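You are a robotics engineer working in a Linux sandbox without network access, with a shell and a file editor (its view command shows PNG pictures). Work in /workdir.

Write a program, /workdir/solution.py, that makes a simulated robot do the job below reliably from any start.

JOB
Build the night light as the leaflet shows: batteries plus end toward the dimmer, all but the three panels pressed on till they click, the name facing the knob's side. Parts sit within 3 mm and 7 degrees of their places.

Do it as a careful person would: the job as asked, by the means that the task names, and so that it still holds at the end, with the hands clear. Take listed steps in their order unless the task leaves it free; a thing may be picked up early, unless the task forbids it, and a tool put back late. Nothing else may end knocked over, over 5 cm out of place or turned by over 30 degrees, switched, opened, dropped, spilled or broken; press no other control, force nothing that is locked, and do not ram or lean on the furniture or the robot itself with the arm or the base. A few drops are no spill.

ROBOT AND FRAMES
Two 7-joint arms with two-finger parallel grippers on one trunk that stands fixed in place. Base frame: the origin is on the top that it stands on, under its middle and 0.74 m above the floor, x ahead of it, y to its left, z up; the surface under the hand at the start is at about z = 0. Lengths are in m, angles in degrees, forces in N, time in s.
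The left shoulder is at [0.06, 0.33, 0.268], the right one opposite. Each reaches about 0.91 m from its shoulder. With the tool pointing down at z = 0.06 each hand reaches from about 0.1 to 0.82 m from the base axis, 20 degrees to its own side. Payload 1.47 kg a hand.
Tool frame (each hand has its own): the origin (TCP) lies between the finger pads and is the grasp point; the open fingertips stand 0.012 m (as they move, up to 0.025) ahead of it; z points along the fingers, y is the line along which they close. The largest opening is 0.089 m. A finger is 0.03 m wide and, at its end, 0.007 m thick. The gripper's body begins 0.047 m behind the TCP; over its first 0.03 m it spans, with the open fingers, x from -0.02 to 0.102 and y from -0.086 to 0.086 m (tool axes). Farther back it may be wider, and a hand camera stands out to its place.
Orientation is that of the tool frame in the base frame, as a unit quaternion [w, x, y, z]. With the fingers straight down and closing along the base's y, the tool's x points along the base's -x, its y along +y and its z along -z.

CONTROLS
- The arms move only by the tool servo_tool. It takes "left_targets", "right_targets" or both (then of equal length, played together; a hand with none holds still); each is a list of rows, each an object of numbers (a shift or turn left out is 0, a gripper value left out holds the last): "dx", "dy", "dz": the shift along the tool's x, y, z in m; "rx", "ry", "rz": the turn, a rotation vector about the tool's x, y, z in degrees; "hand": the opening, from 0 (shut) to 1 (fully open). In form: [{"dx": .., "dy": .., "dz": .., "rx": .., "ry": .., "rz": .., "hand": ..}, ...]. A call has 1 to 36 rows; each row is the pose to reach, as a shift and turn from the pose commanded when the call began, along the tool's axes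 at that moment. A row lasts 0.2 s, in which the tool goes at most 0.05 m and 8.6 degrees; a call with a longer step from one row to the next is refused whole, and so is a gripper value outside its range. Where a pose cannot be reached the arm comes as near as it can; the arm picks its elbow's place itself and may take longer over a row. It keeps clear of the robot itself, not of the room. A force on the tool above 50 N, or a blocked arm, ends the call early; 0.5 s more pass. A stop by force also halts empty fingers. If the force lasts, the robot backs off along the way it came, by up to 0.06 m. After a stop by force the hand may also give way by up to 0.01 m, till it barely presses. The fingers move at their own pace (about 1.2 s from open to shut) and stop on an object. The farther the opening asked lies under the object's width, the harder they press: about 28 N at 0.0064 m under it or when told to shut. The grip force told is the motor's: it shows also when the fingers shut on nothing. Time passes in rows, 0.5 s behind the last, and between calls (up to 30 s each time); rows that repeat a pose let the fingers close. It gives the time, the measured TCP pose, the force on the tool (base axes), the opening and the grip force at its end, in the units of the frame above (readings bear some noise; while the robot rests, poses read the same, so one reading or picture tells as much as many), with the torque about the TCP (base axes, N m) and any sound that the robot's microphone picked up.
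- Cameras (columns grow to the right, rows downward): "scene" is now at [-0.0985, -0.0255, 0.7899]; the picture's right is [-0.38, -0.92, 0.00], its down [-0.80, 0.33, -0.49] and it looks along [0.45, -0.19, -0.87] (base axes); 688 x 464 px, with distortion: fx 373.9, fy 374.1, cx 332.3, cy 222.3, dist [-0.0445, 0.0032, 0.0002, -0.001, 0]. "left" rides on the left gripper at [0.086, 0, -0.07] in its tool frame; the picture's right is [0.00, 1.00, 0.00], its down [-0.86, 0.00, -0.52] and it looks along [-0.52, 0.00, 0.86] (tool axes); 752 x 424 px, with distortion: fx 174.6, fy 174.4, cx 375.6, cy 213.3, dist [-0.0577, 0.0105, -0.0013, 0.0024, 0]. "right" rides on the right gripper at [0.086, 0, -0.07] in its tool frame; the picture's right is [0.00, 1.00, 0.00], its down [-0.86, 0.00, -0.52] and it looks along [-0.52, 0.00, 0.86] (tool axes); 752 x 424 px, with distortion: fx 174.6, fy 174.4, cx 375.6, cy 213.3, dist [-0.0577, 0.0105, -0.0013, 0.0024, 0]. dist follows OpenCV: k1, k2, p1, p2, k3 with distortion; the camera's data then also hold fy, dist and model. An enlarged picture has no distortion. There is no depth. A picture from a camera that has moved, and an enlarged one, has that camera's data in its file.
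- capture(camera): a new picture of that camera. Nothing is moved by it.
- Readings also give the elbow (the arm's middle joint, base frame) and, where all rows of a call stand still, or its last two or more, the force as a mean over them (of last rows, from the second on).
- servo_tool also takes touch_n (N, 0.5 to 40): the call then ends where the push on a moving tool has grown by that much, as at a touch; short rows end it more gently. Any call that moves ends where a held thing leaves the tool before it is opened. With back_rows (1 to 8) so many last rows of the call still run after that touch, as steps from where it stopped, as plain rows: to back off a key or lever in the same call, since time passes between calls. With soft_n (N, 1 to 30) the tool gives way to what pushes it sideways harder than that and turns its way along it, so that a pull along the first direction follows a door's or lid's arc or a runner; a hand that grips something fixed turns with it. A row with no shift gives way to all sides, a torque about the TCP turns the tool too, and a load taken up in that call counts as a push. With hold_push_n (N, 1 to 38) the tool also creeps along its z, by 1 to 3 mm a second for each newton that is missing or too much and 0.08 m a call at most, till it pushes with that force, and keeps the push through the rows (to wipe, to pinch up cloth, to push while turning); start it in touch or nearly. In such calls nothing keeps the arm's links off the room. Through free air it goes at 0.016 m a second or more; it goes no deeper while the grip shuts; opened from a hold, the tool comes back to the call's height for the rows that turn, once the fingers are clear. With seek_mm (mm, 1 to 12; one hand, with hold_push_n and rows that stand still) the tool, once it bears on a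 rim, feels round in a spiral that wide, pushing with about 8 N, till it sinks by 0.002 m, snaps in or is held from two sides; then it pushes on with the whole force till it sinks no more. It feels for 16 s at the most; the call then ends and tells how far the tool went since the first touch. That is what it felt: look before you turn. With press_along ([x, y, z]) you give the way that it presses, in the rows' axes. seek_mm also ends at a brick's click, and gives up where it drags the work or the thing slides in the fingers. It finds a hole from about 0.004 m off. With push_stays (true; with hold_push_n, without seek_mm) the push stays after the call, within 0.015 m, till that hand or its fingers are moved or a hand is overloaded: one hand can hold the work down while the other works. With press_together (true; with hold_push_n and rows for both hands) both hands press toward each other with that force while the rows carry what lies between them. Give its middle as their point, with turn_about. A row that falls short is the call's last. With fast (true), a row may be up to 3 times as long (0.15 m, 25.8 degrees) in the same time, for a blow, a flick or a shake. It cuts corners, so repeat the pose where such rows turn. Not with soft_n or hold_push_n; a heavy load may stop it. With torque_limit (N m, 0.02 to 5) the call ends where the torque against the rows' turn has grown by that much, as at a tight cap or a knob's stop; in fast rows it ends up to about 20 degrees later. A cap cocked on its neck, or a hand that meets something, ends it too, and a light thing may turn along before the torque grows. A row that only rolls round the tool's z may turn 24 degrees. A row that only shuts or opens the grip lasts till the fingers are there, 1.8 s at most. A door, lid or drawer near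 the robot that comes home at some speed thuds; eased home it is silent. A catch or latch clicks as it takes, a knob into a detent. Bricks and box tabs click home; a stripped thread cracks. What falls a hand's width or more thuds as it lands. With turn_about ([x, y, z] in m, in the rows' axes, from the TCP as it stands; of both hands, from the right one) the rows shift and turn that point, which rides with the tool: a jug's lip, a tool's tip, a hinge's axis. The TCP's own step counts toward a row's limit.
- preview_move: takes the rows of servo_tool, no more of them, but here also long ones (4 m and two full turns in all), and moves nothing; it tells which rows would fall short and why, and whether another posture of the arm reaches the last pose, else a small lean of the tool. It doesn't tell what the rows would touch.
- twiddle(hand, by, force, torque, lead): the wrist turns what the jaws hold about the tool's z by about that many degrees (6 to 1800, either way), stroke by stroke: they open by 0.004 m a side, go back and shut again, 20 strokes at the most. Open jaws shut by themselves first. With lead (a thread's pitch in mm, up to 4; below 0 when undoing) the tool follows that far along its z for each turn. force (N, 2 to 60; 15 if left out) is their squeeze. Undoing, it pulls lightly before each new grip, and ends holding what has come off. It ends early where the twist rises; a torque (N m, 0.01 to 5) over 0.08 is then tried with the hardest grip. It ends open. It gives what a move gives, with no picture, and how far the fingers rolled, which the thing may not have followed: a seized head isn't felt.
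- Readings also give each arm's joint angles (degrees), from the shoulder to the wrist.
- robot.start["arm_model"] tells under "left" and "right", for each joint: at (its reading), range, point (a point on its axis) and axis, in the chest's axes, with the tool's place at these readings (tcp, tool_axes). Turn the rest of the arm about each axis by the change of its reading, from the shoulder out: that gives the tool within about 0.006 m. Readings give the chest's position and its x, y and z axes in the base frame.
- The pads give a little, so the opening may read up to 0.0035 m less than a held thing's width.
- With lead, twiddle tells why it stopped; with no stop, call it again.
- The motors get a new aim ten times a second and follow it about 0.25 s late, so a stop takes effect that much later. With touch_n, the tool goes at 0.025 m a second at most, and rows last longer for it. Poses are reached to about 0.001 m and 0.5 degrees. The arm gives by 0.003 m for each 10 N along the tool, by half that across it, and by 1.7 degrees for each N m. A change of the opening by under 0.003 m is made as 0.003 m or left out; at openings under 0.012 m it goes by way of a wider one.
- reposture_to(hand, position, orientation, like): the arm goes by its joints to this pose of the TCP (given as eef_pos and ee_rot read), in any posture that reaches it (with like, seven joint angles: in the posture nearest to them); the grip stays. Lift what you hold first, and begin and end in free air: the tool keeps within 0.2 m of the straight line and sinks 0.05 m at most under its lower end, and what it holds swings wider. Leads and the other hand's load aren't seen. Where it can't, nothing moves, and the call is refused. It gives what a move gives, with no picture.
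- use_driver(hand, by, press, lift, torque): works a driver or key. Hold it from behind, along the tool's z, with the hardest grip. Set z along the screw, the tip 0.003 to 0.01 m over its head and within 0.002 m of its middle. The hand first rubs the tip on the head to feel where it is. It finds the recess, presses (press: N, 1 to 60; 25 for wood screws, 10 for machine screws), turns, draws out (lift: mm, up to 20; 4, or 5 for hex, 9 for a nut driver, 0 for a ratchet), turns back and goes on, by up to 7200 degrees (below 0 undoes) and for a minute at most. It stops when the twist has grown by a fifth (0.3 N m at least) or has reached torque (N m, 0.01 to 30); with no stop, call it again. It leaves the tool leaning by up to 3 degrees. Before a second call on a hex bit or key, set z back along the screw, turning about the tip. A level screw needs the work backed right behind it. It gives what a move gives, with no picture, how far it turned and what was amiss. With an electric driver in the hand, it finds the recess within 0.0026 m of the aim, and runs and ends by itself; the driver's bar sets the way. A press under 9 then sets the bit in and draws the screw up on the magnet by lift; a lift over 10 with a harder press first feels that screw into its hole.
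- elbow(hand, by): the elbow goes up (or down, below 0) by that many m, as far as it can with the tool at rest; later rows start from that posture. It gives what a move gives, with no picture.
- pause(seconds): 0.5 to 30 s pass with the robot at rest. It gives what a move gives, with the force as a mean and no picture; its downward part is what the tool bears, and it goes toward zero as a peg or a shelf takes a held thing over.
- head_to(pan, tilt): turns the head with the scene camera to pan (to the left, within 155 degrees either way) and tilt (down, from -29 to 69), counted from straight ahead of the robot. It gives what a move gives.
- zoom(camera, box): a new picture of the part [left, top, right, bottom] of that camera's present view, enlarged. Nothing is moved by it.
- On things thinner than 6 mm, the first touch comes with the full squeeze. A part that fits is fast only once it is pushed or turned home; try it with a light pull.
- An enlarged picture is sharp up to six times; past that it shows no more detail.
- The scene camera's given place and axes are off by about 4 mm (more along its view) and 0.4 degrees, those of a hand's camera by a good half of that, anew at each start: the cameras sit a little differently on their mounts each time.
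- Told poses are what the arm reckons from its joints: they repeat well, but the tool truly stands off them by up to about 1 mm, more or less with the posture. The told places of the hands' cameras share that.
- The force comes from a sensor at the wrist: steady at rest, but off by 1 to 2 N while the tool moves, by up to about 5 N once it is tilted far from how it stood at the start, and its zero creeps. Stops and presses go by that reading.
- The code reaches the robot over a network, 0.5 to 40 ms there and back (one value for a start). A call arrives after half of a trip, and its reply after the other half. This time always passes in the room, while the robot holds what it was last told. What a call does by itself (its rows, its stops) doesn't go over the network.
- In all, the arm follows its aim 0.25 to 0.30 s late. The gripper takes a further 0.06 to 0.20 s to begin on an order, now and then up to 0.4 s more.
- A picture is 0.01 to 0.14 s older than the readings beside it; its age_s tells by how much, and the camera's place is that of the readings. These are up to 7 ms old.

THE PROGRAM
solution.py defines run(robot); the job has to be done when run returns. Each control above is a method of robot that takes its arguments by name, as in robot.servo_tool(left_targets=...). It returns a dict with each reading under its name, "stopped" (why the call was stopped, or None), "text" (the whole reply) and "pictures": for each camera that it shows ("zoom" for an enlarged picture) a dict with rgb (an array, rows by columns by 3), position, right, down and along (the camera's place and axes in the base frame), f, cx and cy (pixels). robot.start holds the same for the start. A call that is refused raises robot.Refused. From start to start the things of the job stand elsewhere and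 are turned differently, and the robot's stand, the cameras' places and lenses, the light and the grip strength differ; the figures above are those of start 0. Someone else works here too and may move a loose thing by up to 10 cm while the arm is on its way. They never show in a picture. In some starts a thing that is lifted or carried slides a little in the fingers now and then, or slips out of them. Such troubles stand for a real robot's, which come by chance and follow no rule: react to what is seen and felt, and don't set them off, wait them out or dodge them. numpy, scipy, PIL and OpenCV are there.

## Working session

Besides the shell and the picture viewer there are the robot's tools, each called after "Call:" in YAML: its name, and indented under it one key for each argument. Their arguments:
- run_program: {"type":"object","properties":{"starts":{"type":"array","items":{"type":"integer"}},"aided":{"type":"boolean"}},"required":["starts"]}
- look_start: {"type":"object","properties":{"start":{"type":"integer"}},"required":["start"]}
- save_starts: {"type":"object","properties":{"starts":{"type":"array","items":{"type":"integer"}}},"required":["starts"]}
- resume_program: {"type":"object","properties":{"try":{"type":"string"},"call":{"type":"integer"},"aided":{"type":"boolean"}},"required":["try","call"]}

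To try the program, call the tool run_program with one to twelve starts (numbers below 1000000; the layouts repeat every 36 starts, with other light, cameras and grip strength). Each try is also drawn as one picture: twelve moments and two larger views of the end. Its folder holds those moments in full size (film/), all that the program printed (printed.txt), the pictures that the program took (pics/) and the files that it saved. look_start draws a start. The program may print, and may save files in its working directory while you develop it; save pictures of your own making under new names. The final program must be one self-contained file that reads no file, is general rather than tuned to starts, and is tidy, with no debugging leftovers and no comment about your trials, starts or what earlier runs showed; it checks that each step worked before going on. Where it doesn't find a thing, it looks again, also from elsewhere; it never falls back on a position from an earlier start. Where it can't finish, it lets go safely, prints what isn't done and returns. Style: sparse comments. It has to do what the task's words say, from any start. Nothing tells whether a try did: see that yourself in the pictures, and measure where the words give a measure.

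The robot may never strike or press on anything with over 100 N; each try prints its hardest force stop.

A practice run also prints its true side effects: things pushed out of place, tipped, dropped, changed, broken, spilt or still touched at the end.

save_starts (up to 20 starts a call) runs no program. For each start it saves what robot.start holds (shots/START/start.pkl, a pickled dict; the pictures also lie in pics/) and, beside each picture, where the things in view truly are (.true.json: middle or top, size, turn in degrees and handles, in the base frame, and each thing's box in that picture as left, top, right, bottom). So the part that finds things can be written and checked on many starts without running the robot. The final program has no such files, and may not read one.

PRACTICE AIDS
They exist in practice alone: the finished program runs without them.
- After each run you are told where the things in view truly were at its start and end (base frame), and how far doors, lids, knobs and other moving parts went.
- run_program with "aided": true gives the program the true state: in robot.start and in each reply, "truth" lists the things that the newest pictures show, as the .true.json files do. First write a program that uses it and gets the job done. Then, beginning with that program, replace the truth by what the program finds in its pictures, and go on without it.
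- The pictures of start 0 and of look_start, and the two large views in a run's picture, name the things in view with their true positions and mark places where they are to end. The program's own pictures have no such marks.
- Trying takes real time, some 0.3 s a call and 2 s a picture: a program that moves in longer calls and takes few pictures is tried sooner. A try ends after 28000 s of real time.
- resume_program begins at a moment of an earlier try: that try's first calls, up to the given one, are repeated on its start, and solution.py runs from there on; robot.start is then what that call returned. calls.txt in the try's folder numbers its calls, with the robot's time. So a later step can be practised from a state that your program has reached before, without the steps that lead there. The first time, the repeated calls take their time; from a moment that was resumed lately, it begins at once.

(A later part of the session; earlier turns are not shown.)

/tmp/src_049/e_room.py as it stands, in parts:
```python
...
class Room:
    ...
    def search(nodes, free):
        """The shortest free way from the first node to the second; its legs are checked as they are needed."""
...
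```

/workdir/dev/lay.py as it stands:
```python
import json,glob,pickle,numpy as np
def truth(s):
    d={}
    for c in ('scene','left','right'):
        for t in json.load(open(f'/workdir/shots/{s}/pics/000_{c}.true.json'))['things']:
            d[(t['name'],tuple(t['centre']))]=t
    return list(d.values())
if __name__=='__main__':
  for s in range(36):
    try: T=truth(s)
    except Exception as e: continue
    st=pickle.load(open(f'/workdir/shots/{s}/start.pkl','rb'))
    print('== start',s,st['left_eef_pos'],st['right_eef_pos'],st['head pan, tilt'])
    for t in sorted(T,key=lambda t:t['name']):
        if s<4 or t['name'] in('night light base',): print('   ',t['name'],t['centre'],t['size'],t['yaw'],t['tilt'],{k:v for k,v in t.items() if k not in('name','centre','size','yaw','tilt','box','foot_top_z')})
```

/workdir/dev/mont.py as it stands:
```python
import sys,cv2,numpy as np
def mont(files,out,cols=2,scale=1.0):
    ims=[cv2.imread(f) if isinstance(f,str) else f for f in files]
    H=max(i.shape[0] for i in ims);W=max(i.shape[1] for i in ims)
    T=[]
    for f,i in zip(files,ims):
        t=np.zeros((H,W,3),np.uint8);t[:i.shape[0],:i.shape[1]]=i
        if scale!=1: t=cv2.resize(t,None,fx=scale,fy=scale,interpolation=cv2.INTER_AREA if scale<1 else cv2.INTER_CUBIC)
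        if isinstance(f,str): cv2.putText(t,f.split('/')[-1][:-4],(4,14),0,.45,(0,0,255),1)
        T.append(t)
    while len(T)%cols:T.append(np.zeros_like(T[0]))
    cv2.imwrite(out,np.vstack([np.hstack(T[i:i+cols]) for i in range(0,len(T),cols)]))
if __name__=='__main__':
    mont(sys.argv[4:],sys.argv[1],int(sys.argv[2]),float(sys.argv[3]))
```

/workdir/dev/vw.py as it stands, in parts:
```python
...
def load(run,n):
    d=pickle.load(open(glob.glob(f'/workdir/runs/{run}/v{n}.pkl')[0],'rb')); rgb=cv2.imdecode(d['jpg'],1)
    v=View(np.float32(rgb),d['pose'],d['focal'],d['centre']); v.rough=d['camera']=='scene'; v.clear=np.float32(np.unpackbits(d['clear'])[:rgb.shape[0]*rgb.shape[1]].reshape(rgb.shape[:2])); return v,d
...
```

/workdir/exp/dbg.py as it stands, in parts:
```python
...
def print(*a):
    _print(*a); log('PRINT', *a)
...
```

```bash
cd /workdir && cat src/f_body.py src/h_eyes.py; tail -150 runs/049_start510/calls.txt | awk '{printf "%s:%s ", $1,$4}'; ls runs/049_start510/pics | tail -50 | grep png
```

```text
# ---------------------------------------------------------------- moving and taking pictures

ROW_KEYS = ("dx", "dy", "dz", "rx", "ry", "rz")
FULL_OPENING = 0.089


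class Trouble(Exception):
    """A step did not go as it should."""


# A picture that shows too little can also end a step in the arithmetic.
MISHAPS = (Trouble, ArithmeticError, LookupError, ValueError, cv2.error)


def camera_pose(picture):
    axes = np.c_[picture["right"], picture["down"], picture["along"]]
    return frame(picture["position"], Rotation.from_matrix(axes).as_matrix())


class Body:
    """The robot's controls. Every reading is passed on to the room."""

    def __init__(self, robot):
        start = robot.start
        self.robot = robot
        self.room = Room({hand: Arm(start["arm_model"][hand], np.array(start["chest position"])) for hand in HANDS})
        self.tool, self.force, self.clicks, self.at_rest = {}, {}, 0, True
        self.read(start)

    def read(self, reply):
        for hand in HANDS:
            w, *xyz = reply[f"{hand}_ee_rot"]
            self.tool[hand] = frame(reply[f"{hand}_eef_pos"], Rotation.from_quat([*xyz, w]).as_matrix())
            self.force[hand] = np.array(reply[f"{hand}_ft_force"])
            self.room.posture[hand] = np.radians(reply[f"{hand}_joint angles"])
            self.room.opening[hand] = reply[f"{hand}_opening"]

    def call(self, control, **arguments):
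        try:
            reply = getattr(self.robot, control)(**arguments)
        except self.robot.Refused as refusal:
            raise Trouble(f"{control} was refused: {refusal}") from None
        heard = str(reply.get("heard", ""))
        self.clicks += "snap" in heard or "click" in heard
        if "left_eef_pos" in reply:
            self.read(reply)
            self.at_rest = control == "pause"
        return reply

    def shift(self, hand, change, step=0.03, touch=None):
        """Moves the tool straight by change, given in its own frame. True if a touch ended the move."""
        total = untwist(change)
        total[3:] = np.degrees(total[3:])
        count = int(max(np.linalg.norm(total[:3]) / step, np.linalg.norm(total[3:]) / 7) + 1)
        if count > 36:
            half = twist(untwist(change) / 2)
            return self.shift(hand, half, step, touch) or self.shift(hand, inv(half) @ change, step, touch)
        rows = [dict(zip(ROW_KEYS, map(float, total * (i + 1) / count))) for i in range(count)]
        reply = self.call("servo_tool", **{f"{hand}_targets": rows}, **({"touch_n": touch} if touch else {}))
        if "out of reach" in reply["text"]:
            raise Trouble(f"the {hand} hand fell short")
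        if reply["stopped"] and not (touch and "as was asked" in reply["stopped"]):
            raise Trouble(reply["stopped"])
        return bool(reply["stopped"])

    def slide(self, hand, target, step=0.03, touch=None):
        return self.shift(hand, inv(self.tool[hand]) @ target, step, touch)

    def nudge(self, hand, offset, step=0.03, touch=None):
        return self.shift(hand, frame(offset @ self.tool[hand][:3, :3]), step, touch)

    def grip(self, hand, opening):
        if abs(opening - self.room.opening[hand]) > 1.5 * MM:
            self.call("servo_tool", **{f"{hand}_targets": [{"hand": float(min(opening / FULL_OPENING, 1.0))}]})

    def reposture(self, hand, q, halvings=2):
        tool = self.room.arms[hand].tool_at(q)[0]
        x, y, z, w = Rotation.from_matrix(tool[:3, :3]).as_quat().tolist()
        try:
            reply = self.call("reposture_to", hand=hand, position=tool[:3, 3].tolist(),
                              orientation=[w, x, y, z], like=np.degrees(q).tolist())
        except Trouble:
            if not halvings:
                raise
            self.reposture(hand, (self.room.posture[hand] + q) / 2, halvings - 1)
            return self.reposture(hand, q, halvings - 1)
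        if reply["stopped"]:
            raise Trouble(reply["stopped"])
        if self.room.apart(hand, q, self.room.posture[hand]) > 0.08:
            raise Trouble(f"the {hand} arm took another posture")

    def steps_to(self, hand, q):
        """The postures to stop at on the way to q. A load goes in short steps, so that it is not flung away if it falls."""
        start, load = self.room.posture[hand], self.room.load[hand]
        count = np.max(np.abs(q - start) / (1, 1, 1, 1, 1, 1, 2))
        if load:
            path = [middle_of(load[0], tool @ load[1])[:2] for tool in self.room.arms[hand].tool_at(np.linspace(start, q, 9))]
            count = max(count, 8 * np.linalg.norm(np.diff(path, axis=0), axis=1).max() / (0.04 if load[0] in ROUND else 0.055))
        return np.linspace(start, q, int(count) + 2)[1:]

    def travel(self, hand, goal):
        """Takes the arm to a posture by a free way; one that can't be reached is not planned again."""
        if self.room.apart(hand, goal, self.room.posture[hand]) < 0.004:
            return
        self.room.barred[hand].append(goal)
        way = self.room.way(hand, goal)
        if way is None:
            raise Trouble(f"the {hand} arm has no free way")
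        for node in way:
            for q in self.steps_to(hand, node):
                self.reposture(hand, q)
        self.room.barred[hand].pop()

    def picture(self, control, **arguments):
        if not self.at_rest:
            self.call("pause", seconds=0.5)
        return self.call(control, **arguments)["pictures"]


WORK_AREA = (-0.08, 0.64, -0.7, 0.64)


class Eyes:
    """Takes pictures as views, with the robot itself masked out."""

    def __init__(self, body):
        self.body, self.room = body, body.room
        self.lens = body.robot.start["pictures"]
        self.head = camera_pose(self.lens["scene"])
        self.mount = {hand: inv(body.tool[hand]) @ camera_pose(self.lens[hand]) for hand in HANDS}
        self.calibrated = set()

    def pose(self, camera):
        return self.body.tool[camera] @ self.mount[camera] if camera in HANDS else self.head

    def sight(self, hand, tool, points):
        """The share of those points that the hand's camera would see past the hand and its load."""
        camera, load = tool @ self.mount[hand], self.room.load[hand]
        groups = [(hand_solids(self.room.opening[hand]), tool), *([(SOLIDS[load[0]][:1], tool @ load[1])] if load else [])]
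        local = apply(inv(camera), points)
        framed = np.all(np.abs(local[:, :2]) < local[:, 2:] * (1.7, 1.1), 1)
        return np.mean(framed & np.isinf(first_hit(camera[:3, 3], unit(points - camera[:3, 3]), groups)[1]))

    def view(self, camera, picture, fingers=False):
        rgb, focal, centre = picture["rgb"], picture["f"], (picture["cx"], picture["cy"])
        if "dist" in picture:
            lens = np.array([[focal, 0, centre[0]], [0, focal, centre[1]], [0, 0, 1]])
            rgb = cv2.undistort(rgb, lens, np.asarray(picture["dist"], float))
        view = View(rgb.astype(np.float32), self.pose(camera), focal, centre)
        view.rough = camera not in HANDS
        view.clear *= cv2.erode(np.uint8(cv2.blur(rgb.max(2), (3, 3)) > 0), np.ones((7, 7)))
        balls = [MAST_BALLS[:-2]]
        for hand in HANDS:
            standing = self.room.standing(hand, load=False)
            balls.append(standing[:np.sum(self.room.arms[hand].ball_link < 5)] if hand == camera else standing)
        if not fingers:
            view.hide_balls(np.vstack(balls))
        if camera in HANDS and not fingers:
            view.hide_solids(hand_solids(self.room.opening[camera]), self.body.tool[camera])
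        return view

    def zoom_on(self, camera, points, fingers=False):
        lens = self.lens[camera]
        local = apply(inv(self.pose(camera)), points)
        xy = np.clip(local[:, :2] / np.maximum(local[:, 2:], 1e-3), -2, 2)
        squares, (k1, k2) = dots(xy, xy)[:, None], lens["dist"][:2]
        pixels = xy * (1 + k1 * squares + k2 * squares ** 2) * lens["f"] + (lens["cx"], lens["cy"])
        size = np.array(lens["rgb"].shape[1::-1])
        low, high = np.clip([pixels.min(0), pixels.max(0)], 0, size)
        half = np.maximum((high - low) / 2, size / 12)
        middle = np.clip((low + high) / 2, half, size - half)
        box = np.round([*(middle - half), *(middle + half)]).astype(int).tolist()
        return self.view(camera, self.body.picture("zoom", camera=camera, box=box)["zoom"], fingers)

    def overview(self):
        """The work area through the scene camera, in six enlarged parts."""
        self.body.call("head_to", pan=0, tilt=66)
        self.head = camera_pose(self.body.picture("capture", camera="scene")["scene"])
        xs, ys = np.linspace(*WORK_AREA[:2], 3), np.linspace(*WORK_AREA[2:], 4)
        return [self.zoom_on("scene", list(itertools.product(xs[i:i + 2], ys[j:j + 2], (0.0, 0.06))))
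                for i in range(2) for j in range(3)]

    def calibrate(self, hand):
        """Finds how the hand's camera sits from how it sees the open fingers."""
        opening, tool = self.room.opening[hand], self.body.tool[hand]
        solids = finger_solids(opening)
        reach = opening / 2 + 0.022
        view = self.zoom_on(hand, apply(tool, list(itertools.product((-0.022, 0.022), (-reach, reach), (-0.02, 0.02)))), True)
        fit = fit_pose([view], solids, tool, spread((3, 3, 3), (0.25, 0.25, 0.25)), (6, 4, 2, 1, 0.6))
        if fit.score > 0.6:
            self.mount[hand] = inv(fit.pose) @ view.pose
            self.calibrated.add(hand)
422:servo_tool 423:servo_tool 424:servo_tool 425:servo_tool 426:servo_tool 427:servo_tool 428:servo_tool 429:servo_tool 430:servo_tool 431:servo_tool 432:servo_tool 433:servo_tool 434:servo_tool 435:servo_tool 436:servo_tool 437:servo_tool 438:servo_tool 439:servo_tool 440:pause 441:zoom 442:zoom 443:reposture_to 444:servo_tool 445:servo_tool 446:pause 447:zoom 448:servo_tool 449:servo_tool 450:pause 451:zoom 452:servo_tool 453:servo_tool 454:servo_tool 455:servo_tool 456:servo_tool 457:servo_tool 458:pause 459:zoom 460:reposture_to 461:reposture_to 462:reposture_to 463:reposture_to 464:reposture_to 465:reposture_to 466:reposture_to 467:reposture_to 468:reposture_to 469:pause 470:zoom 471:servo_tool 472:pause 473:zoom 474:servo_tool 475:servo_tool 476:servo_tool 477:servo_tool 478:servo_tool 479:servo_tool 480:servo_tool 481:servo_tool 482:servo_tool 483:servo_tool 484:servo_tool 485:servo_tool 486:servo_tool 487:servo_tool 488:servo_tool 489:servo_tool 490:servo_tool 491:servo_tool 492:servo_tool 493:servo_tool 494:servo_tool 495:servo_tool 496:servo_tool 497:servo_tool 498:servo_tool 499:pause 500:zoom 501:zoom 502:zoom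 503:reposture_to 504:servo_tool 505:servo_tool 506:pause 507:zoom 508:servo_tool 509:servo_tool 510:pause 511:zoom 512:servo_tool 513:servo_tool 514:servo_tool 515:servo_tool 516:servo_tool 517:servo_tool 518:pause 519:zoom 520:reposture_to 521:reposture_to 522:reposture_to 523:reposture_to 524:reposture_to 525:reposture_to 526:reposture_to 527:reposture_to 528:reposture_to 529:pause 530:zoom 531:servo_tool 532:pause 533:zoom 534:servo_tool 535:servo_tool 536:servo_tool 537:servo_tool 538:servo_tool 539:servo_tool 540:servo_tool 541:servo_tool 542:servo_tool 543:servo_tool 544:servo_tool 545:servo_tool 546:servo_tool 547:servo_tool 548:servo_tool 549:servo_tool 550:servo_tool 551:servo_tool 552:servo_tool 553:servo_tool 554:servo_tool 555:servo_tool 556:servo_tool 557:servo_tool 558:servo_tool 559:servo_tool 560:servo_tool 561:servo_tool 562:servo_tool 563:servo_tool 564:pause 565:zoom 566:zoom 567:zoom 568:zoom 569:reposture_to 570:reposture_to 571:reposture_to 403_zoom.png
429_zoom.png
433_zoom.png
442_zoom.png
448_zoom.png
451_zoom.png
483_zoom.png
484_zoom.png
490_zoom.png
494_zoom.png
502_zoom.png
514_zoom.png
517_zoom.png
545_zoom.png
546_zoom.png
547_zoom.png
552_zoom.png
556_zoom.png
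564_zoom.png
576_zoom.png
579_zoom.png
612_zoom.png
613_zoom.png
614_zoom.png
615_zoom.png
```

```bash
cd /workdir/runs/049_start510/pics && python3 ../../../dev/mont.py /tmp/m.png 2 0.85 484_zoom.png 517_zoom.png 545_zoom.png 546_zoom.png 547_zoom.png 612_zoom.png 613_zoom.png 614_zoom.png
```

```text
(no output)
```

View /tmp/m.png

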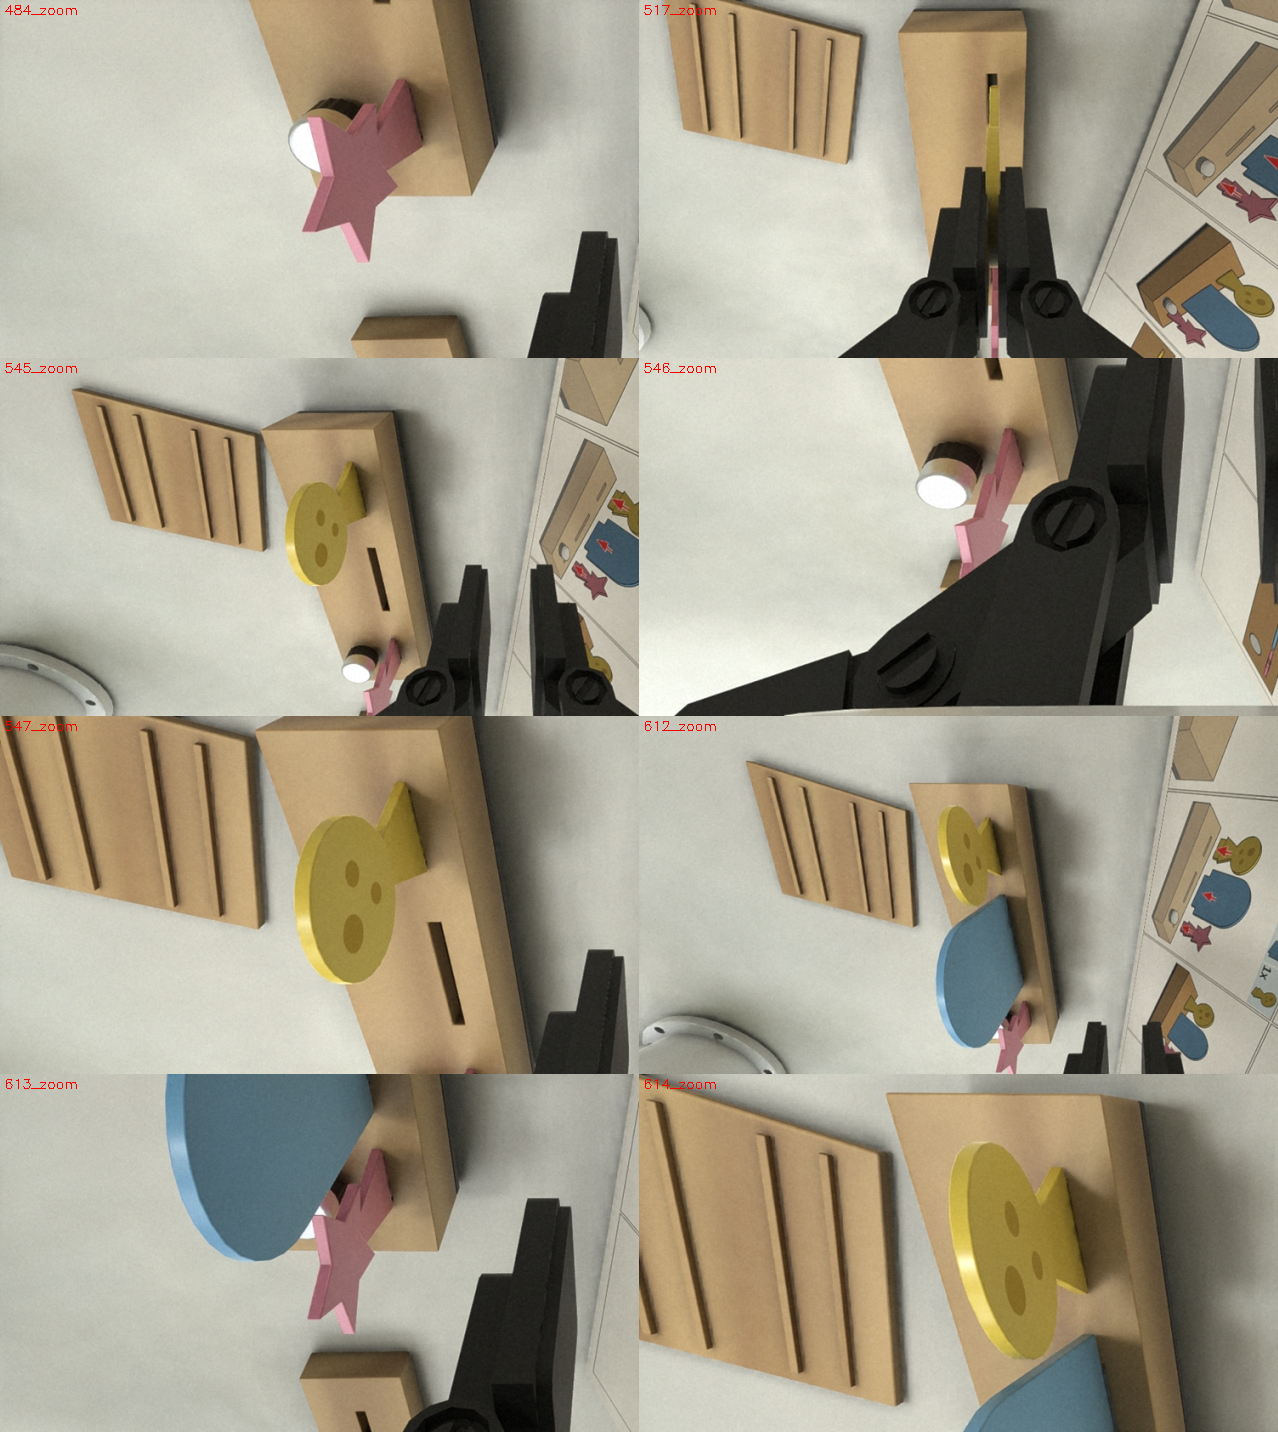

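```bash
cd /workdir && cat src/b_solids.py; cat exp/dbg.py; grep -h "confirm" runs/0{31,33,34,37,38,39}_*/log.txt | awk '$0 ~ /moon|star|name/' | head -20
```

```text
# ---------------------------------------------------------------- shapes

COLOURS = {
    "table": (185, 185, 185), "black": (55, 55, 55), "brass": (190, 145, 45),
    "steel": (170, 170, 170), "metal": (190, 190, 190), "print": (205, 205, 205), "wood": (178, 142, 96),
    "hole": (60, 48, 34), "white": (220, 220, 220), "led": (220, 180, 65),
    "cell": (45, 80, 168), "pink": (190, 110, 135), "yellow": (178, 157, 50),
    "sky": (100, 152, 200), "skip": (0, 0, 0),
}
# Hue in degrees, how far it may stray, and the least saturation.
HUES = {"wood": (30, 11, 0.3), "led": (45, 11, 0.33), "yellow": (52, 8, 0.45), "pink": (342, 18, 0.25),
        "sky": (204, 9, 0.3), "cell": (221, 10, 0.5)}
KINDS = list(COLOURS)
KIND = {name: i for i, name in enumerate(KINDS)}
DARK_KINDS = ("black", "hole")


def contrast_table():
    """The RGB weights that best tell each kind from each other kind; zero where none do."""
    table = np.zeros((len(KINDS), len(KINDS), 3))
    for a, b in itertools.permutations(KINDS, 2):
        step = np.subtract(COLOURS[a], COLOURS[b], dtype=float)
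        dark = (a in DARK_KINDS) + (b in DARK_KINDS)
        if dark == 0:
            step -= 0.9 * step.mean()
        if dark < 2 and "skip" not in (a, b) and np.linalg.norm(step) > 30:
            table[KIND[a], KIND[b]] = unit(step)
    table[KIND["metal"], [KIND["table"], KIND["metal"]]] = unit(np.ones(3))
    return table


CONTRAST = contrast_table()


class Solid:
    """A convex prism, given in mm by its anticlockwise outline and its two heights."""

    def __init__(self, kind, outline, z0, z1, place=np.eye(4), pitch=2.5, edges=True):
        self.kind = KIND[kind]
        outline = np.asarray(outline, float) * MM
        count = len(outline)
        low = apply(place, np.c_[outline, np.full(count, z0 * MM)])
        high = apply(place, np.c_[outline, np.full(count, z1 * MM)])
        up = place[:3, 2]
        sides = unit(np.cross(np.roll(low, -1, 0) - low, up))
        self.corners = np.vstack([low, high])
        self.normals = np.vstack([sides, -up, up])
        self.offsets = np.r_[np.sum(sides * low, 1), -up @ low[0], up @ high[0]]
        samples = [np.zeros((0, 12))]
        for i in range(count if edges else 0):
            j = (i + 1) % count
            for a, b, n1, n2 in ((low[i], low[j], sides[i], -up), (high[i], high[j], sides[i], up),
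                                 (low[i], high[i], sides[i], sides[i - 1])):
                length = np.linalg.norm(b - a)
                if length > 0.6 * MM:
                    n = max(1, int(length / (pitch * MM) + 0.37))
                    points = a + np.outer((np.arange(n) + 0.5) / n, b - a)
                    samples.append(np.c_[points, np.tile(np.r_[unit(b - a), n1, n2], (n, 1))])
        self.samples = np.vstack(samples)

    def depth(self, eye, rays):
        slope = rays @ self.normals.T
        t = (self.offsets - self.normals @ eye) / np.where(np.abs(slope) < 1e-12, 1e-12, slope)
        enter = np.where(slope < 0, t, -np.inf).max(1)
        leave = np.where(slope < 0, np.inf, t).min(1)
        return np.where((enter < leave) & (enter > 0), enter, np.inf)

    def moved(self, pose, edges=True):
        solid, spin = copy.copy(self), pose[:3, :3].T
        solid.corners, solid.normals = apply(pose, self.corners), self.normals @ spin
        solid.offsets = self.offsets + solid.normals @ pose[:3, 3]
        samples = self.samples[:None if edges else 0]
        solid.samples = (samples.reshape(-1, 4, 3) @ spin).reshape(-1, 12) + np.r_[pose[:3, 3], np.zeros(9)]
        return solid


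def rectangle(x0, x1, y0, y1):
    return [(x0, y0), (x1, y0), (x1, y1), (x0, y1)]


def circle(x, y, radius, count=24, start=0.0, sweep=360.0):
    angles = np.radians(start + np.linspace(0, sweep, count, endpoint=sweep < 360))
    return np.c_[x + radius * np.cos(angles), y + radius * np.sin(angles)]


def block(kind, x, y, length, width, z0, z1, **options):
    outline = rectangle(x - length / 2, x + length / 2, y - width / 2, y + width / 2)
    return Solid(kind, outline, z0, z1, **options)


def post(kind, x, y, radius, z0, z1, count=24, **options):
    return Solid(kind, circle(x, y, radius, count), z0, z1, **options)


def first_hit(eye, rays, groups):
    """Kind and depth of what each ray meets first; groups hold (solids, pose)."""
    depth = np.full(len(rays), np.inf)
    kind = np.full(len(rays), KIND["table"])
    for solids, pose in groups:
        local_eye, local_rays = apply(inv(pose), eye), rays @ pose[:3, :3]
        for solid in solids:
            d = solid.depth(local_eye, local_rays)
            nearer = d < depth
            depth[nearer], kind[nearer] = d[nearer], solid.kind
    return kind, depth


# ---------------------------------------------------------------- fitting shapes to pictures

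class View:
    """An undistorted picture with its camera's pose (x right, y down, z ahead)."""

    def __init__(self, rgb, pose, focal, centre):
        self.rgb, self.pose, self.focal, self.centre = rgb, pose, focal, np.asarray(centre, float)
        self.smooth = cv2.GaussianBlur(rgb, (0, 0), 0.7)
        self.clear, self.rough = np.ones(rgb.shape[:2], np.float32), False

    @property
    def eye(self):
        return self.pose[:3, 3]

    def pixels(self, points):
        local = (np.asarray(points) - self.eye) @ self.pose[:3, :3]
        return self.centre + self.focal * local[..., :2] / np.maximum(local[..., 2:], 1e-4)

    def rays(self, pixels):
        xy = (np.asarray(pixels, float) - self.centre) / self.focal
        return unit(np.concatenate([xy, np.ones_like(xy[..., :1])], -1) @ self.pose[:3, :3].T)

    @staticmethod
    def sample(pixels, image):
        u, v = np.atleast_2d(*np.moveaxis(np.clip(pixels, -9, 9999).astype(np.float32), -1, 0))
        return cv2.remap(image, u, v, cv2.INTER_LINEAR).reshape(pixels.shape[:-1] + image.shape[2:])

    def shows(self, pixels):
        return self.sample(pixels, self.clear) > 0.99

    def hide_balls(self, balls):
        height, width = self.clear.shape
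        rays = self.rays(np.moveaxis(np.mgrid[2:width:4, 2:height:4], 0, -1))
        to = balls[:, :3] - self.eye
        tangent = np.sqrt(np.maximum(dots(to, to) - balls[:, 3] ** 2, 1e-6))
        free = np.all(rays @ to.T < tangent, -1).T.astype(np.float32)
        self.clear *= cv2.resize(free, (width, height), interpolation=cv2.INTER_NEAREST)

    def hide_solids(self, solids, pose):
        for solid in solids:
            pixels = np.clip(self.pixels(apply(pose, solid.corners)), -2e4, 2e4)
            cv2.fillConvexPoly(self.clear, cv2.convexHull(pixels.round().astype(np.int32)), 0)

    def colours_at(self, points):
        pixels = self.pixels(points)
        return self.sample(pixels, self.smooth)[self.shows(pixels)]

    def likeness(self):
        """How much each pixel looks like each coloured kind, taking the brighter dull pixels for grey."""
        usable = self.smooth[::4, ::4][self.clear[::4, ::4] > 0]
        dull = usable[(usable.min(1) > 0.73 * usable.max(1)) & (usable.min(1) > 80)]
        grey = np.median(dull[dull.sum(1) >= np.median(dull.sum(1))], 0) if len(dull) > 200 else 170.0
        hue, colour, light = cv2.split(cv2.cvtColor(np.float32(self.smooth / grey), cv2.COLOR_RGB2HSV))
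        greyish = ramp(colour, 0.55, 0.35)
        maps = {"black": ramp(light, 0.6, 0.4) * greyish, "jet": ramp(light, 0.38, 0.28) * greyish}
        for kind, (middle, half, least) in HUES.items():
            maps[kind] = ramp(np.abs(wrap(hue - middle)), half + 5, half) * ramp(colour, least - 0.1, least)
            maps[kind] *= ramp(light, 0.12, 0.22)
        maps["metal"] = self.pale_bars(np.float32((colour < 0.22) & (light > 0.5)))
        return maps

    def pale_bars(self, pale):
        """Where pale pixels are not the table: they have sharp edges, or are narrow."""
        light = np.log(self.smooth.sum(2) + 60)
        fine = np.abs(cv2.GaussianBlur(light, (0, 0), 0.8) - cv2.GaussianBlur(light, (0, 0), 2))
        edges = ramp(fine - 2.5 * np.median(fine), 0.002, 0.01) * cv2.erode(pale, np.ones((9, 9)))
        wide = cv2.morphologyEx(pale, cv2.MORPH_OPEN, cv2.getStructuringElement(cv2.MORPH_ELLIPSE, (41, 41)))
        return pale * np.maximum(ramp(cv2.GaussianBlur(edges, (0, 0), 5), 0.05, 0.3), 1 - wide)


def outline_in(view, solids, pose, others=()):
    """The points of the solids' outlines that this view should show as edges."""
    samples = np.vstack([s.samples for s in solids])
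    own = np.repeat([s.kind for s in solids], [len(s.samples) for s in solids])
    sight, points = samples[:, :3] - apply(inv(pose), view.eye), apply(pose, samples[:, :3])
    faces = np.sum([dots(sight, samples[:, 6:9]) < 0, dots(sight, samples[:, 9:]) < 0], 0)
    # Bare metal shows its creases too, but not the edges that lie in its shadow.
    keep = np.where(own == KIND["metal"], (faces > 0) & (points[:, 2] > 2.5 * MM), faces == 1)
    keep &= view.shows(view.pixels(points))
    if not keep.any():
        return None
    samples, own, sight, points = samples[keep], own[keep], sight[keep], points[keep]
    out = unit(np.cross(samples[:, 3:6], sight))
    out *= np.sign(np.sum(out * (samples[:, 6:9] + samples[:, 9:]), 1))[:, None]
    out = out @ pose[:3, :3].T
    offsets = np.array([-0.25, 0.25, -0.6, 1.2])[:, None, None] * MM
    rays = unit(points + offsets * out - view.eye).reshape(-1, 3)
    kind, depth = (a.reshape(4, -1) for a in first_hit(view.eye, rays, [(solids, pose), *others]))
    weights = CONTRAST[own, kind[1]]
    keep = (kind[0] == own) & (kind[2] == own) & (kind[1] == kind[3]) & weights.any(1)
    keep &= depth[1] > np.linalg.norm(sight, axis=1) - 1.5 * MM
    either = (own == KIND["metal"]) & np.isin(kind[1], (KIND["table"], KIND["metal"]))
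    return dict(point=samples[keep, :3], tangent=samples[keep, 3:6], out=out[keep],
                weights=weights[keep], either=either[keep]) if keep.any() else None


def find_edges(view, outline, pose, reach):
    """Adds to an outline the planes through the eye in which its edges were found."""
    points = apply(pose, outline["point"])
    tangent = outline["tangent"] @ pose[:3, :3].T
    at = view.pixels(points)
    along = unit(view.pixels(points + MM * tangent) - at)
    across = along[:, ::-1] * (1, -1)
    scale = np.sum((view.pixels(points + MM * outline["out"]) - at) * across, 1) / MM
    across, scale = across * np.sign(scale)[:, None], np.abs(scale)
    span = np.maximum(reach * scale, 2.0)
    stride = max(0.5, np.median(span) / 24)
    half = max(2, int(round(min(0.5 * MM * np.median(scale), 2.0) / stride)))
    count = int(min(span.max(), 2 * np.median(span)) / stride) + half + 1
    steps = np.arange(-count, count + 1) * stride
    line = at[:, None] + steps[:, None] * across[:, None]
    side = np.clip(0.5 * MM * scale, 0.5, 2.5)[:, None, None] * along[:, None]
    profile = sum(view.sample(line + k * side, view.smooth) for k in (-1, 0, 1)) / 3
    signal = np.einsum("nkc,nc->nk", profile, outline["weights"])
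    kernel = np.r_[np.ones(half), 0, -np.ones(half)][None] / half
    response = cv2.filter2D(signal, -1, kernel, borderType=cv2.BORDER_REPLICATE)
    response = np.where(outline["either"][:, None], np.abs(response), response)
    peak = (response >= np.roll(response, 1, 1)) & (response > np.roll(response, -1, 1))
    peak &= (np.abs(steps) <= span[:, None]) & (cv2.erode(np.uint8(view.shows(line)), np.ones((1, 2 * half + 1))) > 0)
    peak[:, :half] = peak[:, -half:] = False
    merit = np.minimum(response, 40) + 0.15 * response
    merit = np.where(peak, merit * (1 - 0.5 * (steps / span[:, None]) ** 2), -1)
    rows, best = np.arange(len(at)), np.clip(merit.argmax(1), 1, len(steps) - 2)
    before, top, after = (response[rows, best + k] for k in (-1, 0, 1))
    shift = 0.5 * (before - after) / np.minimum(before - 2 * top + after, -1e-6)
    found = at + (steps[best] + np.clip(shift, -1, 1) * stride)[:, None] * across
    plane = unit(np.cross(view.rays(found), view.rays(found + along))) @ view.pose[:3, :3]
    seen = (merit[rows, best] > 0) & (top > 5 + 5 * outline["either"])
    return dict(outline, plane=plane, seen=seen, grain=np.maximum(0.12 * MM, 0.35 / scale))


def edge_errors(edges, pose_in_camera):
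    """Misses of the edges in m, and how they change with the thing's pose."""
    local = edges["plane"] @ pose_in_camera[:3, :3]
    return dots(edges["plane"], apply(pose_in_camera, edges["point"])), np.c_[local, np.cross(edges["point"], local)]


def robust_weights(edges, error, width):
    width = np.maximum(width, 4 * edges["grain"])
    return edges["seen"] * np.clip(1 - (error / width) ** 2, 0, 1) ** 2 / (3 * edges["grain"]) ** 2


def spread(mm, degrees):
    return np.r_[np.multiply(mm, MM), np.radians(degrees)]


class Fit(namedtuple("Fit", "pose count total")):
    """A pose, with how many of the edge points that should show were found in their places."""

    @property
    def score(self):
        return self.count / max(self.total, 1)


def fit_pose(views, solids, guess, freedom, reaches=(5, 3, 1.5, 0.8), others=()):
    """Moves the solids from guess, as far as freedom lets them, onto the views' edges."""
    pose, stiffness = guess, np.diag(1 / freedom ** 2)
    for reach in np.multiply(reaches, MM):
        found = []
        for view in views:
            outline = outline_in(view, solids, pose, others)
            if outline:
                found.append((view, find_edges(view, outline, pose, reach)))
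        if not found:
            return Fit(pose, 0, 0)
        for width in reach * np.array([1.5, 1.0, 0.7, 0.5, 0.5]):
            H, g = stiffness.copy(), stiffness @ untwist(inv(guess) @ pose)
            for view, edges in found:
                error, J = edge_errors(edges, inv(view.pose) @ pose)
                weighted = J.T * robust_weights(edges, error, width)
                H, g = H + weighted @ J, g + weighted @ error
            pose = pose @ twist(-np.linalg.solve(H, g))
    good = np.concatenate([edges["seen"] & (np.abs(edge_errors(edges, inv(view.pose) @ pose)[0])
                                            < np.maximum(0.45 * MM, 2.5 * edges["grain"])) for view, edges in found])
    return Fit(pose, int(good.sum()), len(good))


import pickle, time
np.set_printoptions(precision=2, suppress=True, linewidth=170)
LEVEL = 2
LOG = open('log.txt', 'w'); _print = print
def print(*a):
    _print(*a); log('PRINT', *a)
NAMES={'night light base':'base','wooden cover':'cover','white light strip':'strip','dimmer knob':'knob','pink star panel':'star','yellow moon panel':'moon','blue name panel':'name','panel stand':'stand','battery board':'board','leaflet':'leaflet'}
DBG = dict(calls=0, truth={}, pics=0, t=0)
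def log(*a, level=1):
    if level <= LEVEL: _print(f"[{DBG['calls']}/{DBG['pics']}]", *a, flush=True, file=LOG)
_call = Body.call
def call(self, control, **kw):
    DBG['calls'] += 1
    try: r = _call(self, control, **kw)
    except Trouble as t:
        log('REFUSED', control, kw.get('hand'), np.round(kw.get('like', 0)), {h: np.degrees(q).round() for h, q in self.room.posture.items()}, t); raise
    if r.get('heard'): log('HEARD', r['heard'])
    if r.get('stopped'): log('STOPPED', control, r['stopped'][:75], {h: self.tool[h][:3, 3].round(3) for h in HANDS if self.room.load[h]}, level=1)
    if control in ('zoom', 'capture'):
        DBG['pics'] += 1
        if 'truth' in r: DBG['truth'] = r['truth']
    return r
Body.call = call
_view = Eyes.view
def view(self, camera, picture, fingers=False):
    v = _view(self, camera, picture, fingers)
    pickle.dump(dict(jpg=cv2.imencode('.png', np.uint8(v.rgb))[1], pose=v.pose, focal=v.focal, centre=v.centre, clear=np.packbits(v.clear > .5), camera=camera, tool=dict(self.body.tool), poses=dict(self.room.poses), load=dict(self.room.load), built=list(self.room.built), done=list(self.room.done), opening=dict(self.room.opening), posture=dict(self.room.posture), truth=DBG['truth']), open(f"v{DBG['pics']}.pkl", 'wb'))
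    return v
Eyes.view = view
_advance = Job.advance
def advance(self, name):
    try: _advance(self, name)
    except Trouble: raise
    except Exception:
        import traceback; log('PRINT EXC', traceback.format_exc()[-700:]); raise
Job.advance = advance
HALF = {'base': 0, 'cover': 18, 'strip': 6.8, 'knob': 8.5, 'star': 41, 'moon': 41, 'name': 55, **dict.fromkeys(CELLS, 7), 'stand': 8.5, 'board': 4.5}
def report(tag, who, name, hand=None):
    room, body = who.room, who.body
    pose = body.tool[hand] @ room.load[hand][1] if hand else room.poses[name]
    T = [t for t in DBG['truth'] if NAMES.get(t['name'], CELLS[0] if t['name'] == 'battery' else None) == (CELLS[0] if name in CELLS else name)]
    line = f'  {tag} {name} {np.round(pose[:3, 3] * 1e3, 1)} {yaw_of(pose):.1f}'
    if T and tag not in ('aimed', 'released'):
        mid = apply(pose, [0, 0, HALF[name] * MM]); t = min(T, key=lambda t: np.linalg.norm(t['centre'] - mid))
        line += f" err {np.round((mid - t['centre']) @ levelled(pose, 0)[:3, :3] * 1e3, 1)[:2 if name == 'base' else 3]} {wrap(yaw_of(pose) - t['yaw']):.1f} tilt {t.get('tilt')}"
    log(line, level=1 if T or tag == 'stock' else 2)
_reposture = Body.reposture
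def reposture(self, hand, q, halvings=2):
    q0 = self.room.posture[hand]
    try: _reposture(self, hand, q, halvings)
    except Trouble as t:
        if 'another' in str(t) and halvings == 2: log('   OTHER', hand, np.degrees(q0).round(), np.degrees(q).round(), np.degrees(self.room.posture[hand]).round(), self.tool[hand][:3, 3])
        raise
Body.reposture = reposture
[429/54]    confirm star 0.93 78 1.8 1.5
[486/61]    confirm star 0.67 2 0.4 0.4
[487/62]    confirm moon 0.88 68 1.8 1.8
[546/69]    confirm star 0.99 68 1.2 0.9
[547/70]    confirm moon 1.0 67 1.6 0.7
[548/71]    confirm name 0.96 108 2.0 0.4
[399/51]    confirm star 0.99 71 1.6 0.8
[459/58]    confirm star 0.0 0 0.0 0.0
[460/59]    confirm moon 0.96 71 1.4 0.7
[521/66]    confirm star 1.0 70 1.4 0.4
[522/67]    confirm moon 0.95 63 2.0 0.3
[523/68]    confirm name 0.92 106 1.4 0.4
[436/54]    confirm star 1.0 72 1.3 0.7
[538/61]    confirm star 0.56 5 0.3 0.2
[539/62]    confirm moon 0.86 63 2.0 1.2
[600/69]    confirm star 1.0 67 1.5 0.6
[601/70]    confirm moon 0.95 59 2.3 0.5
[602/71]    confirm name 1.0 84 1.4 0.3
[391/50]    confirm star 0.94 79 1.5 1.1
[451/57]    confirm star 0.0 0 0.0 0.0
```

```bash
cd /workdir && cat dev/env.py; cat > dev/t_lean.py <<'EOF'
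import glob,pickle,re,numpy as np
N={'pink star panel':('star',64),'yellow moon panel':('moon',-64),'blue name panel':('name',0)}
rows=[]
for d in sorted(glob.glob('/workdir/runs/0[234]*')):
    fs=sorted(glob.glob(d+'/v*.pkl'),key=lambda f:int(re.search(r'v(\d+)',f)[1]))
    last={}
    for f in fs[-30:]:
        v=pickle.load(open(f,'rb')); T={t['name']:t for t in v.get('truth') or []}
        c=T.get('wooden cover')
        if not c: continue
        for k,(n,x) in N.items():
            if k in T and n in v.get('built',[]):
                a=np.radians(c['yaw']);R=np.array([[np.cos(a),-np.sin(a)],[np.sin(a),np.cos(a)]])
                o=(np.array(T[k]['centre'])-c['centre'])*1e3
                last[n]=(np.r_[R.T@o[:2]-(x,13),o[2]],T[k].get('tilt'),f)
    for n,(o,t,f) in last.items(): rows.append((d[-13:],n,o,t,f))
print(len(rows)); 
print(T[k])
for n in ('star','moon','name'):
    y=np.array([r[2][1] for r in rows if r[1]==n]); print(n,len(y),np.sort(np.abs(y)).round(1)[::-1][:14],np.median(np.abs(y)).round(1))
    y=np.array([r[2][0] for r in rows if r[1]==n]); print('  x',np.sort(np.abs(y)).round(1)[::-1][:14])
for r in rows:
    if abs(r[2][1])>1.7 or r[3]: print(r[0],r[1],r[2].round(1),r[3],r[4][-8:])
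EOF
cd dev; python3 t_lean.py
```

```text
import sys,glob,pickle,time,json; sys.path.insert(0,'/workdir/dev')
for _f in sorted(glob.glob('/workdir/src/*.py')): exec(compile(open(_f).read(),_f,'exec'))
from lay import truth
from mont import mont
np.set_printoptions(precision=2,suppress=True,linewidth=170)
NAMES={'night light base':'base','wooden cover':'cover','white light strip':'strip','dimmer knob':'knob','pink star panel':'star','yellow moon panel':'moon','blue name panel':'name','panel stand':'stand','battery board':'board','leaflet':'leaflet'}
def true_poses(T):
    P={}; cells=list(CELLS)
    for t in T:
        n=cells.pop(0) if t['name']=='battery' else NAMES.get(t['name'])
        if n: P[n]=flat(*t['centre'][:2],0.006 if n in CELLS else 0.005 if n in PANELS else 0,t['yaw'])
    return P
def start_of(s): return pickle.load(open(f'/workdir/shots/{s}/start.pkl','rb'))
def room_of(s):
    st=start_of(s); R=Room({h:Arm(st['arm_model'][h],np.array(st['chest position'])) for h in HANDS}); R.poses=true_poses(truth(s)); R.poses['table']=pickle.load(open('/workdir/dev/tables.pkl','rb'))[s]
    for h in HANDS: R.posture[h]=np.radians(st[h+'_joint angles']); R.opening[h]=.089
    return R
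207
{'name': 'blue name panel', 'centre': [0.333, -0.443, 0.06], 'size': [0.072, 0.004, 0.11], 'yaw': -98.0, 'tilt': 0, 'foot_top_z': [0.005, 0.115]}
star 70 [3.  2.8 2.7 2.  1.3 1.3 1.2 1.1 1.1 1.  1.  1.  0.9 0.9] 0.4
  x [1.6 1.4 1.3 1.3 1.2 1.2 1.1 1.1 1.  1.  1.  0.9 0.8 0.8]
moon 70 [3.  2.3 2.  1.4 1.2 1.1 1.  0.9 0.9 0.9 0.9 0.8 0.8 0.8] 0.3
  x [1.6 1.4 1.3 1.3 1.2 1.2 1.2 1.2 1.1 1.  1.  0.9 0.9 0.9]
name 67 [4.2 1.  1.  1.  0.9 0.8 0.8 0.8 0.6 0.6 0.6 0.6 0.6 0.6] 0.2
  x [1.5 1.3 1.2 1.2 1.2 1.2 1.  1.  0.9 0.8 0.8 0.8 0.8 0.7]
ns/029_start0 star [ 0.7 -3.  47. ] 4 v120.pkl
ns/030_start3 star [ 1.  -0.9 47. ] 1 v246.pkl
/031_start106 star [-1.1 -2.  47. ] 4 /v74.pkl
/031_start106 moon [-0.1  2.  47. ] 4 /v74.pkl
s/038_start32 moon [ 0.1  3.  47. ] 5 v145.pkl
/039_start200 moon [ 0.3  2.3 47. ] 5 /v68.pkl
ns/041_start5 star [-0.4 -2.7 47. ] 4 /v50.pkl
ns/041_start5 name [-1.3 -4.2 61. ] 5 /v59.pkl
s/042_start24 star [ 0.7  2.8 47. ] 4 v107.pkl
```

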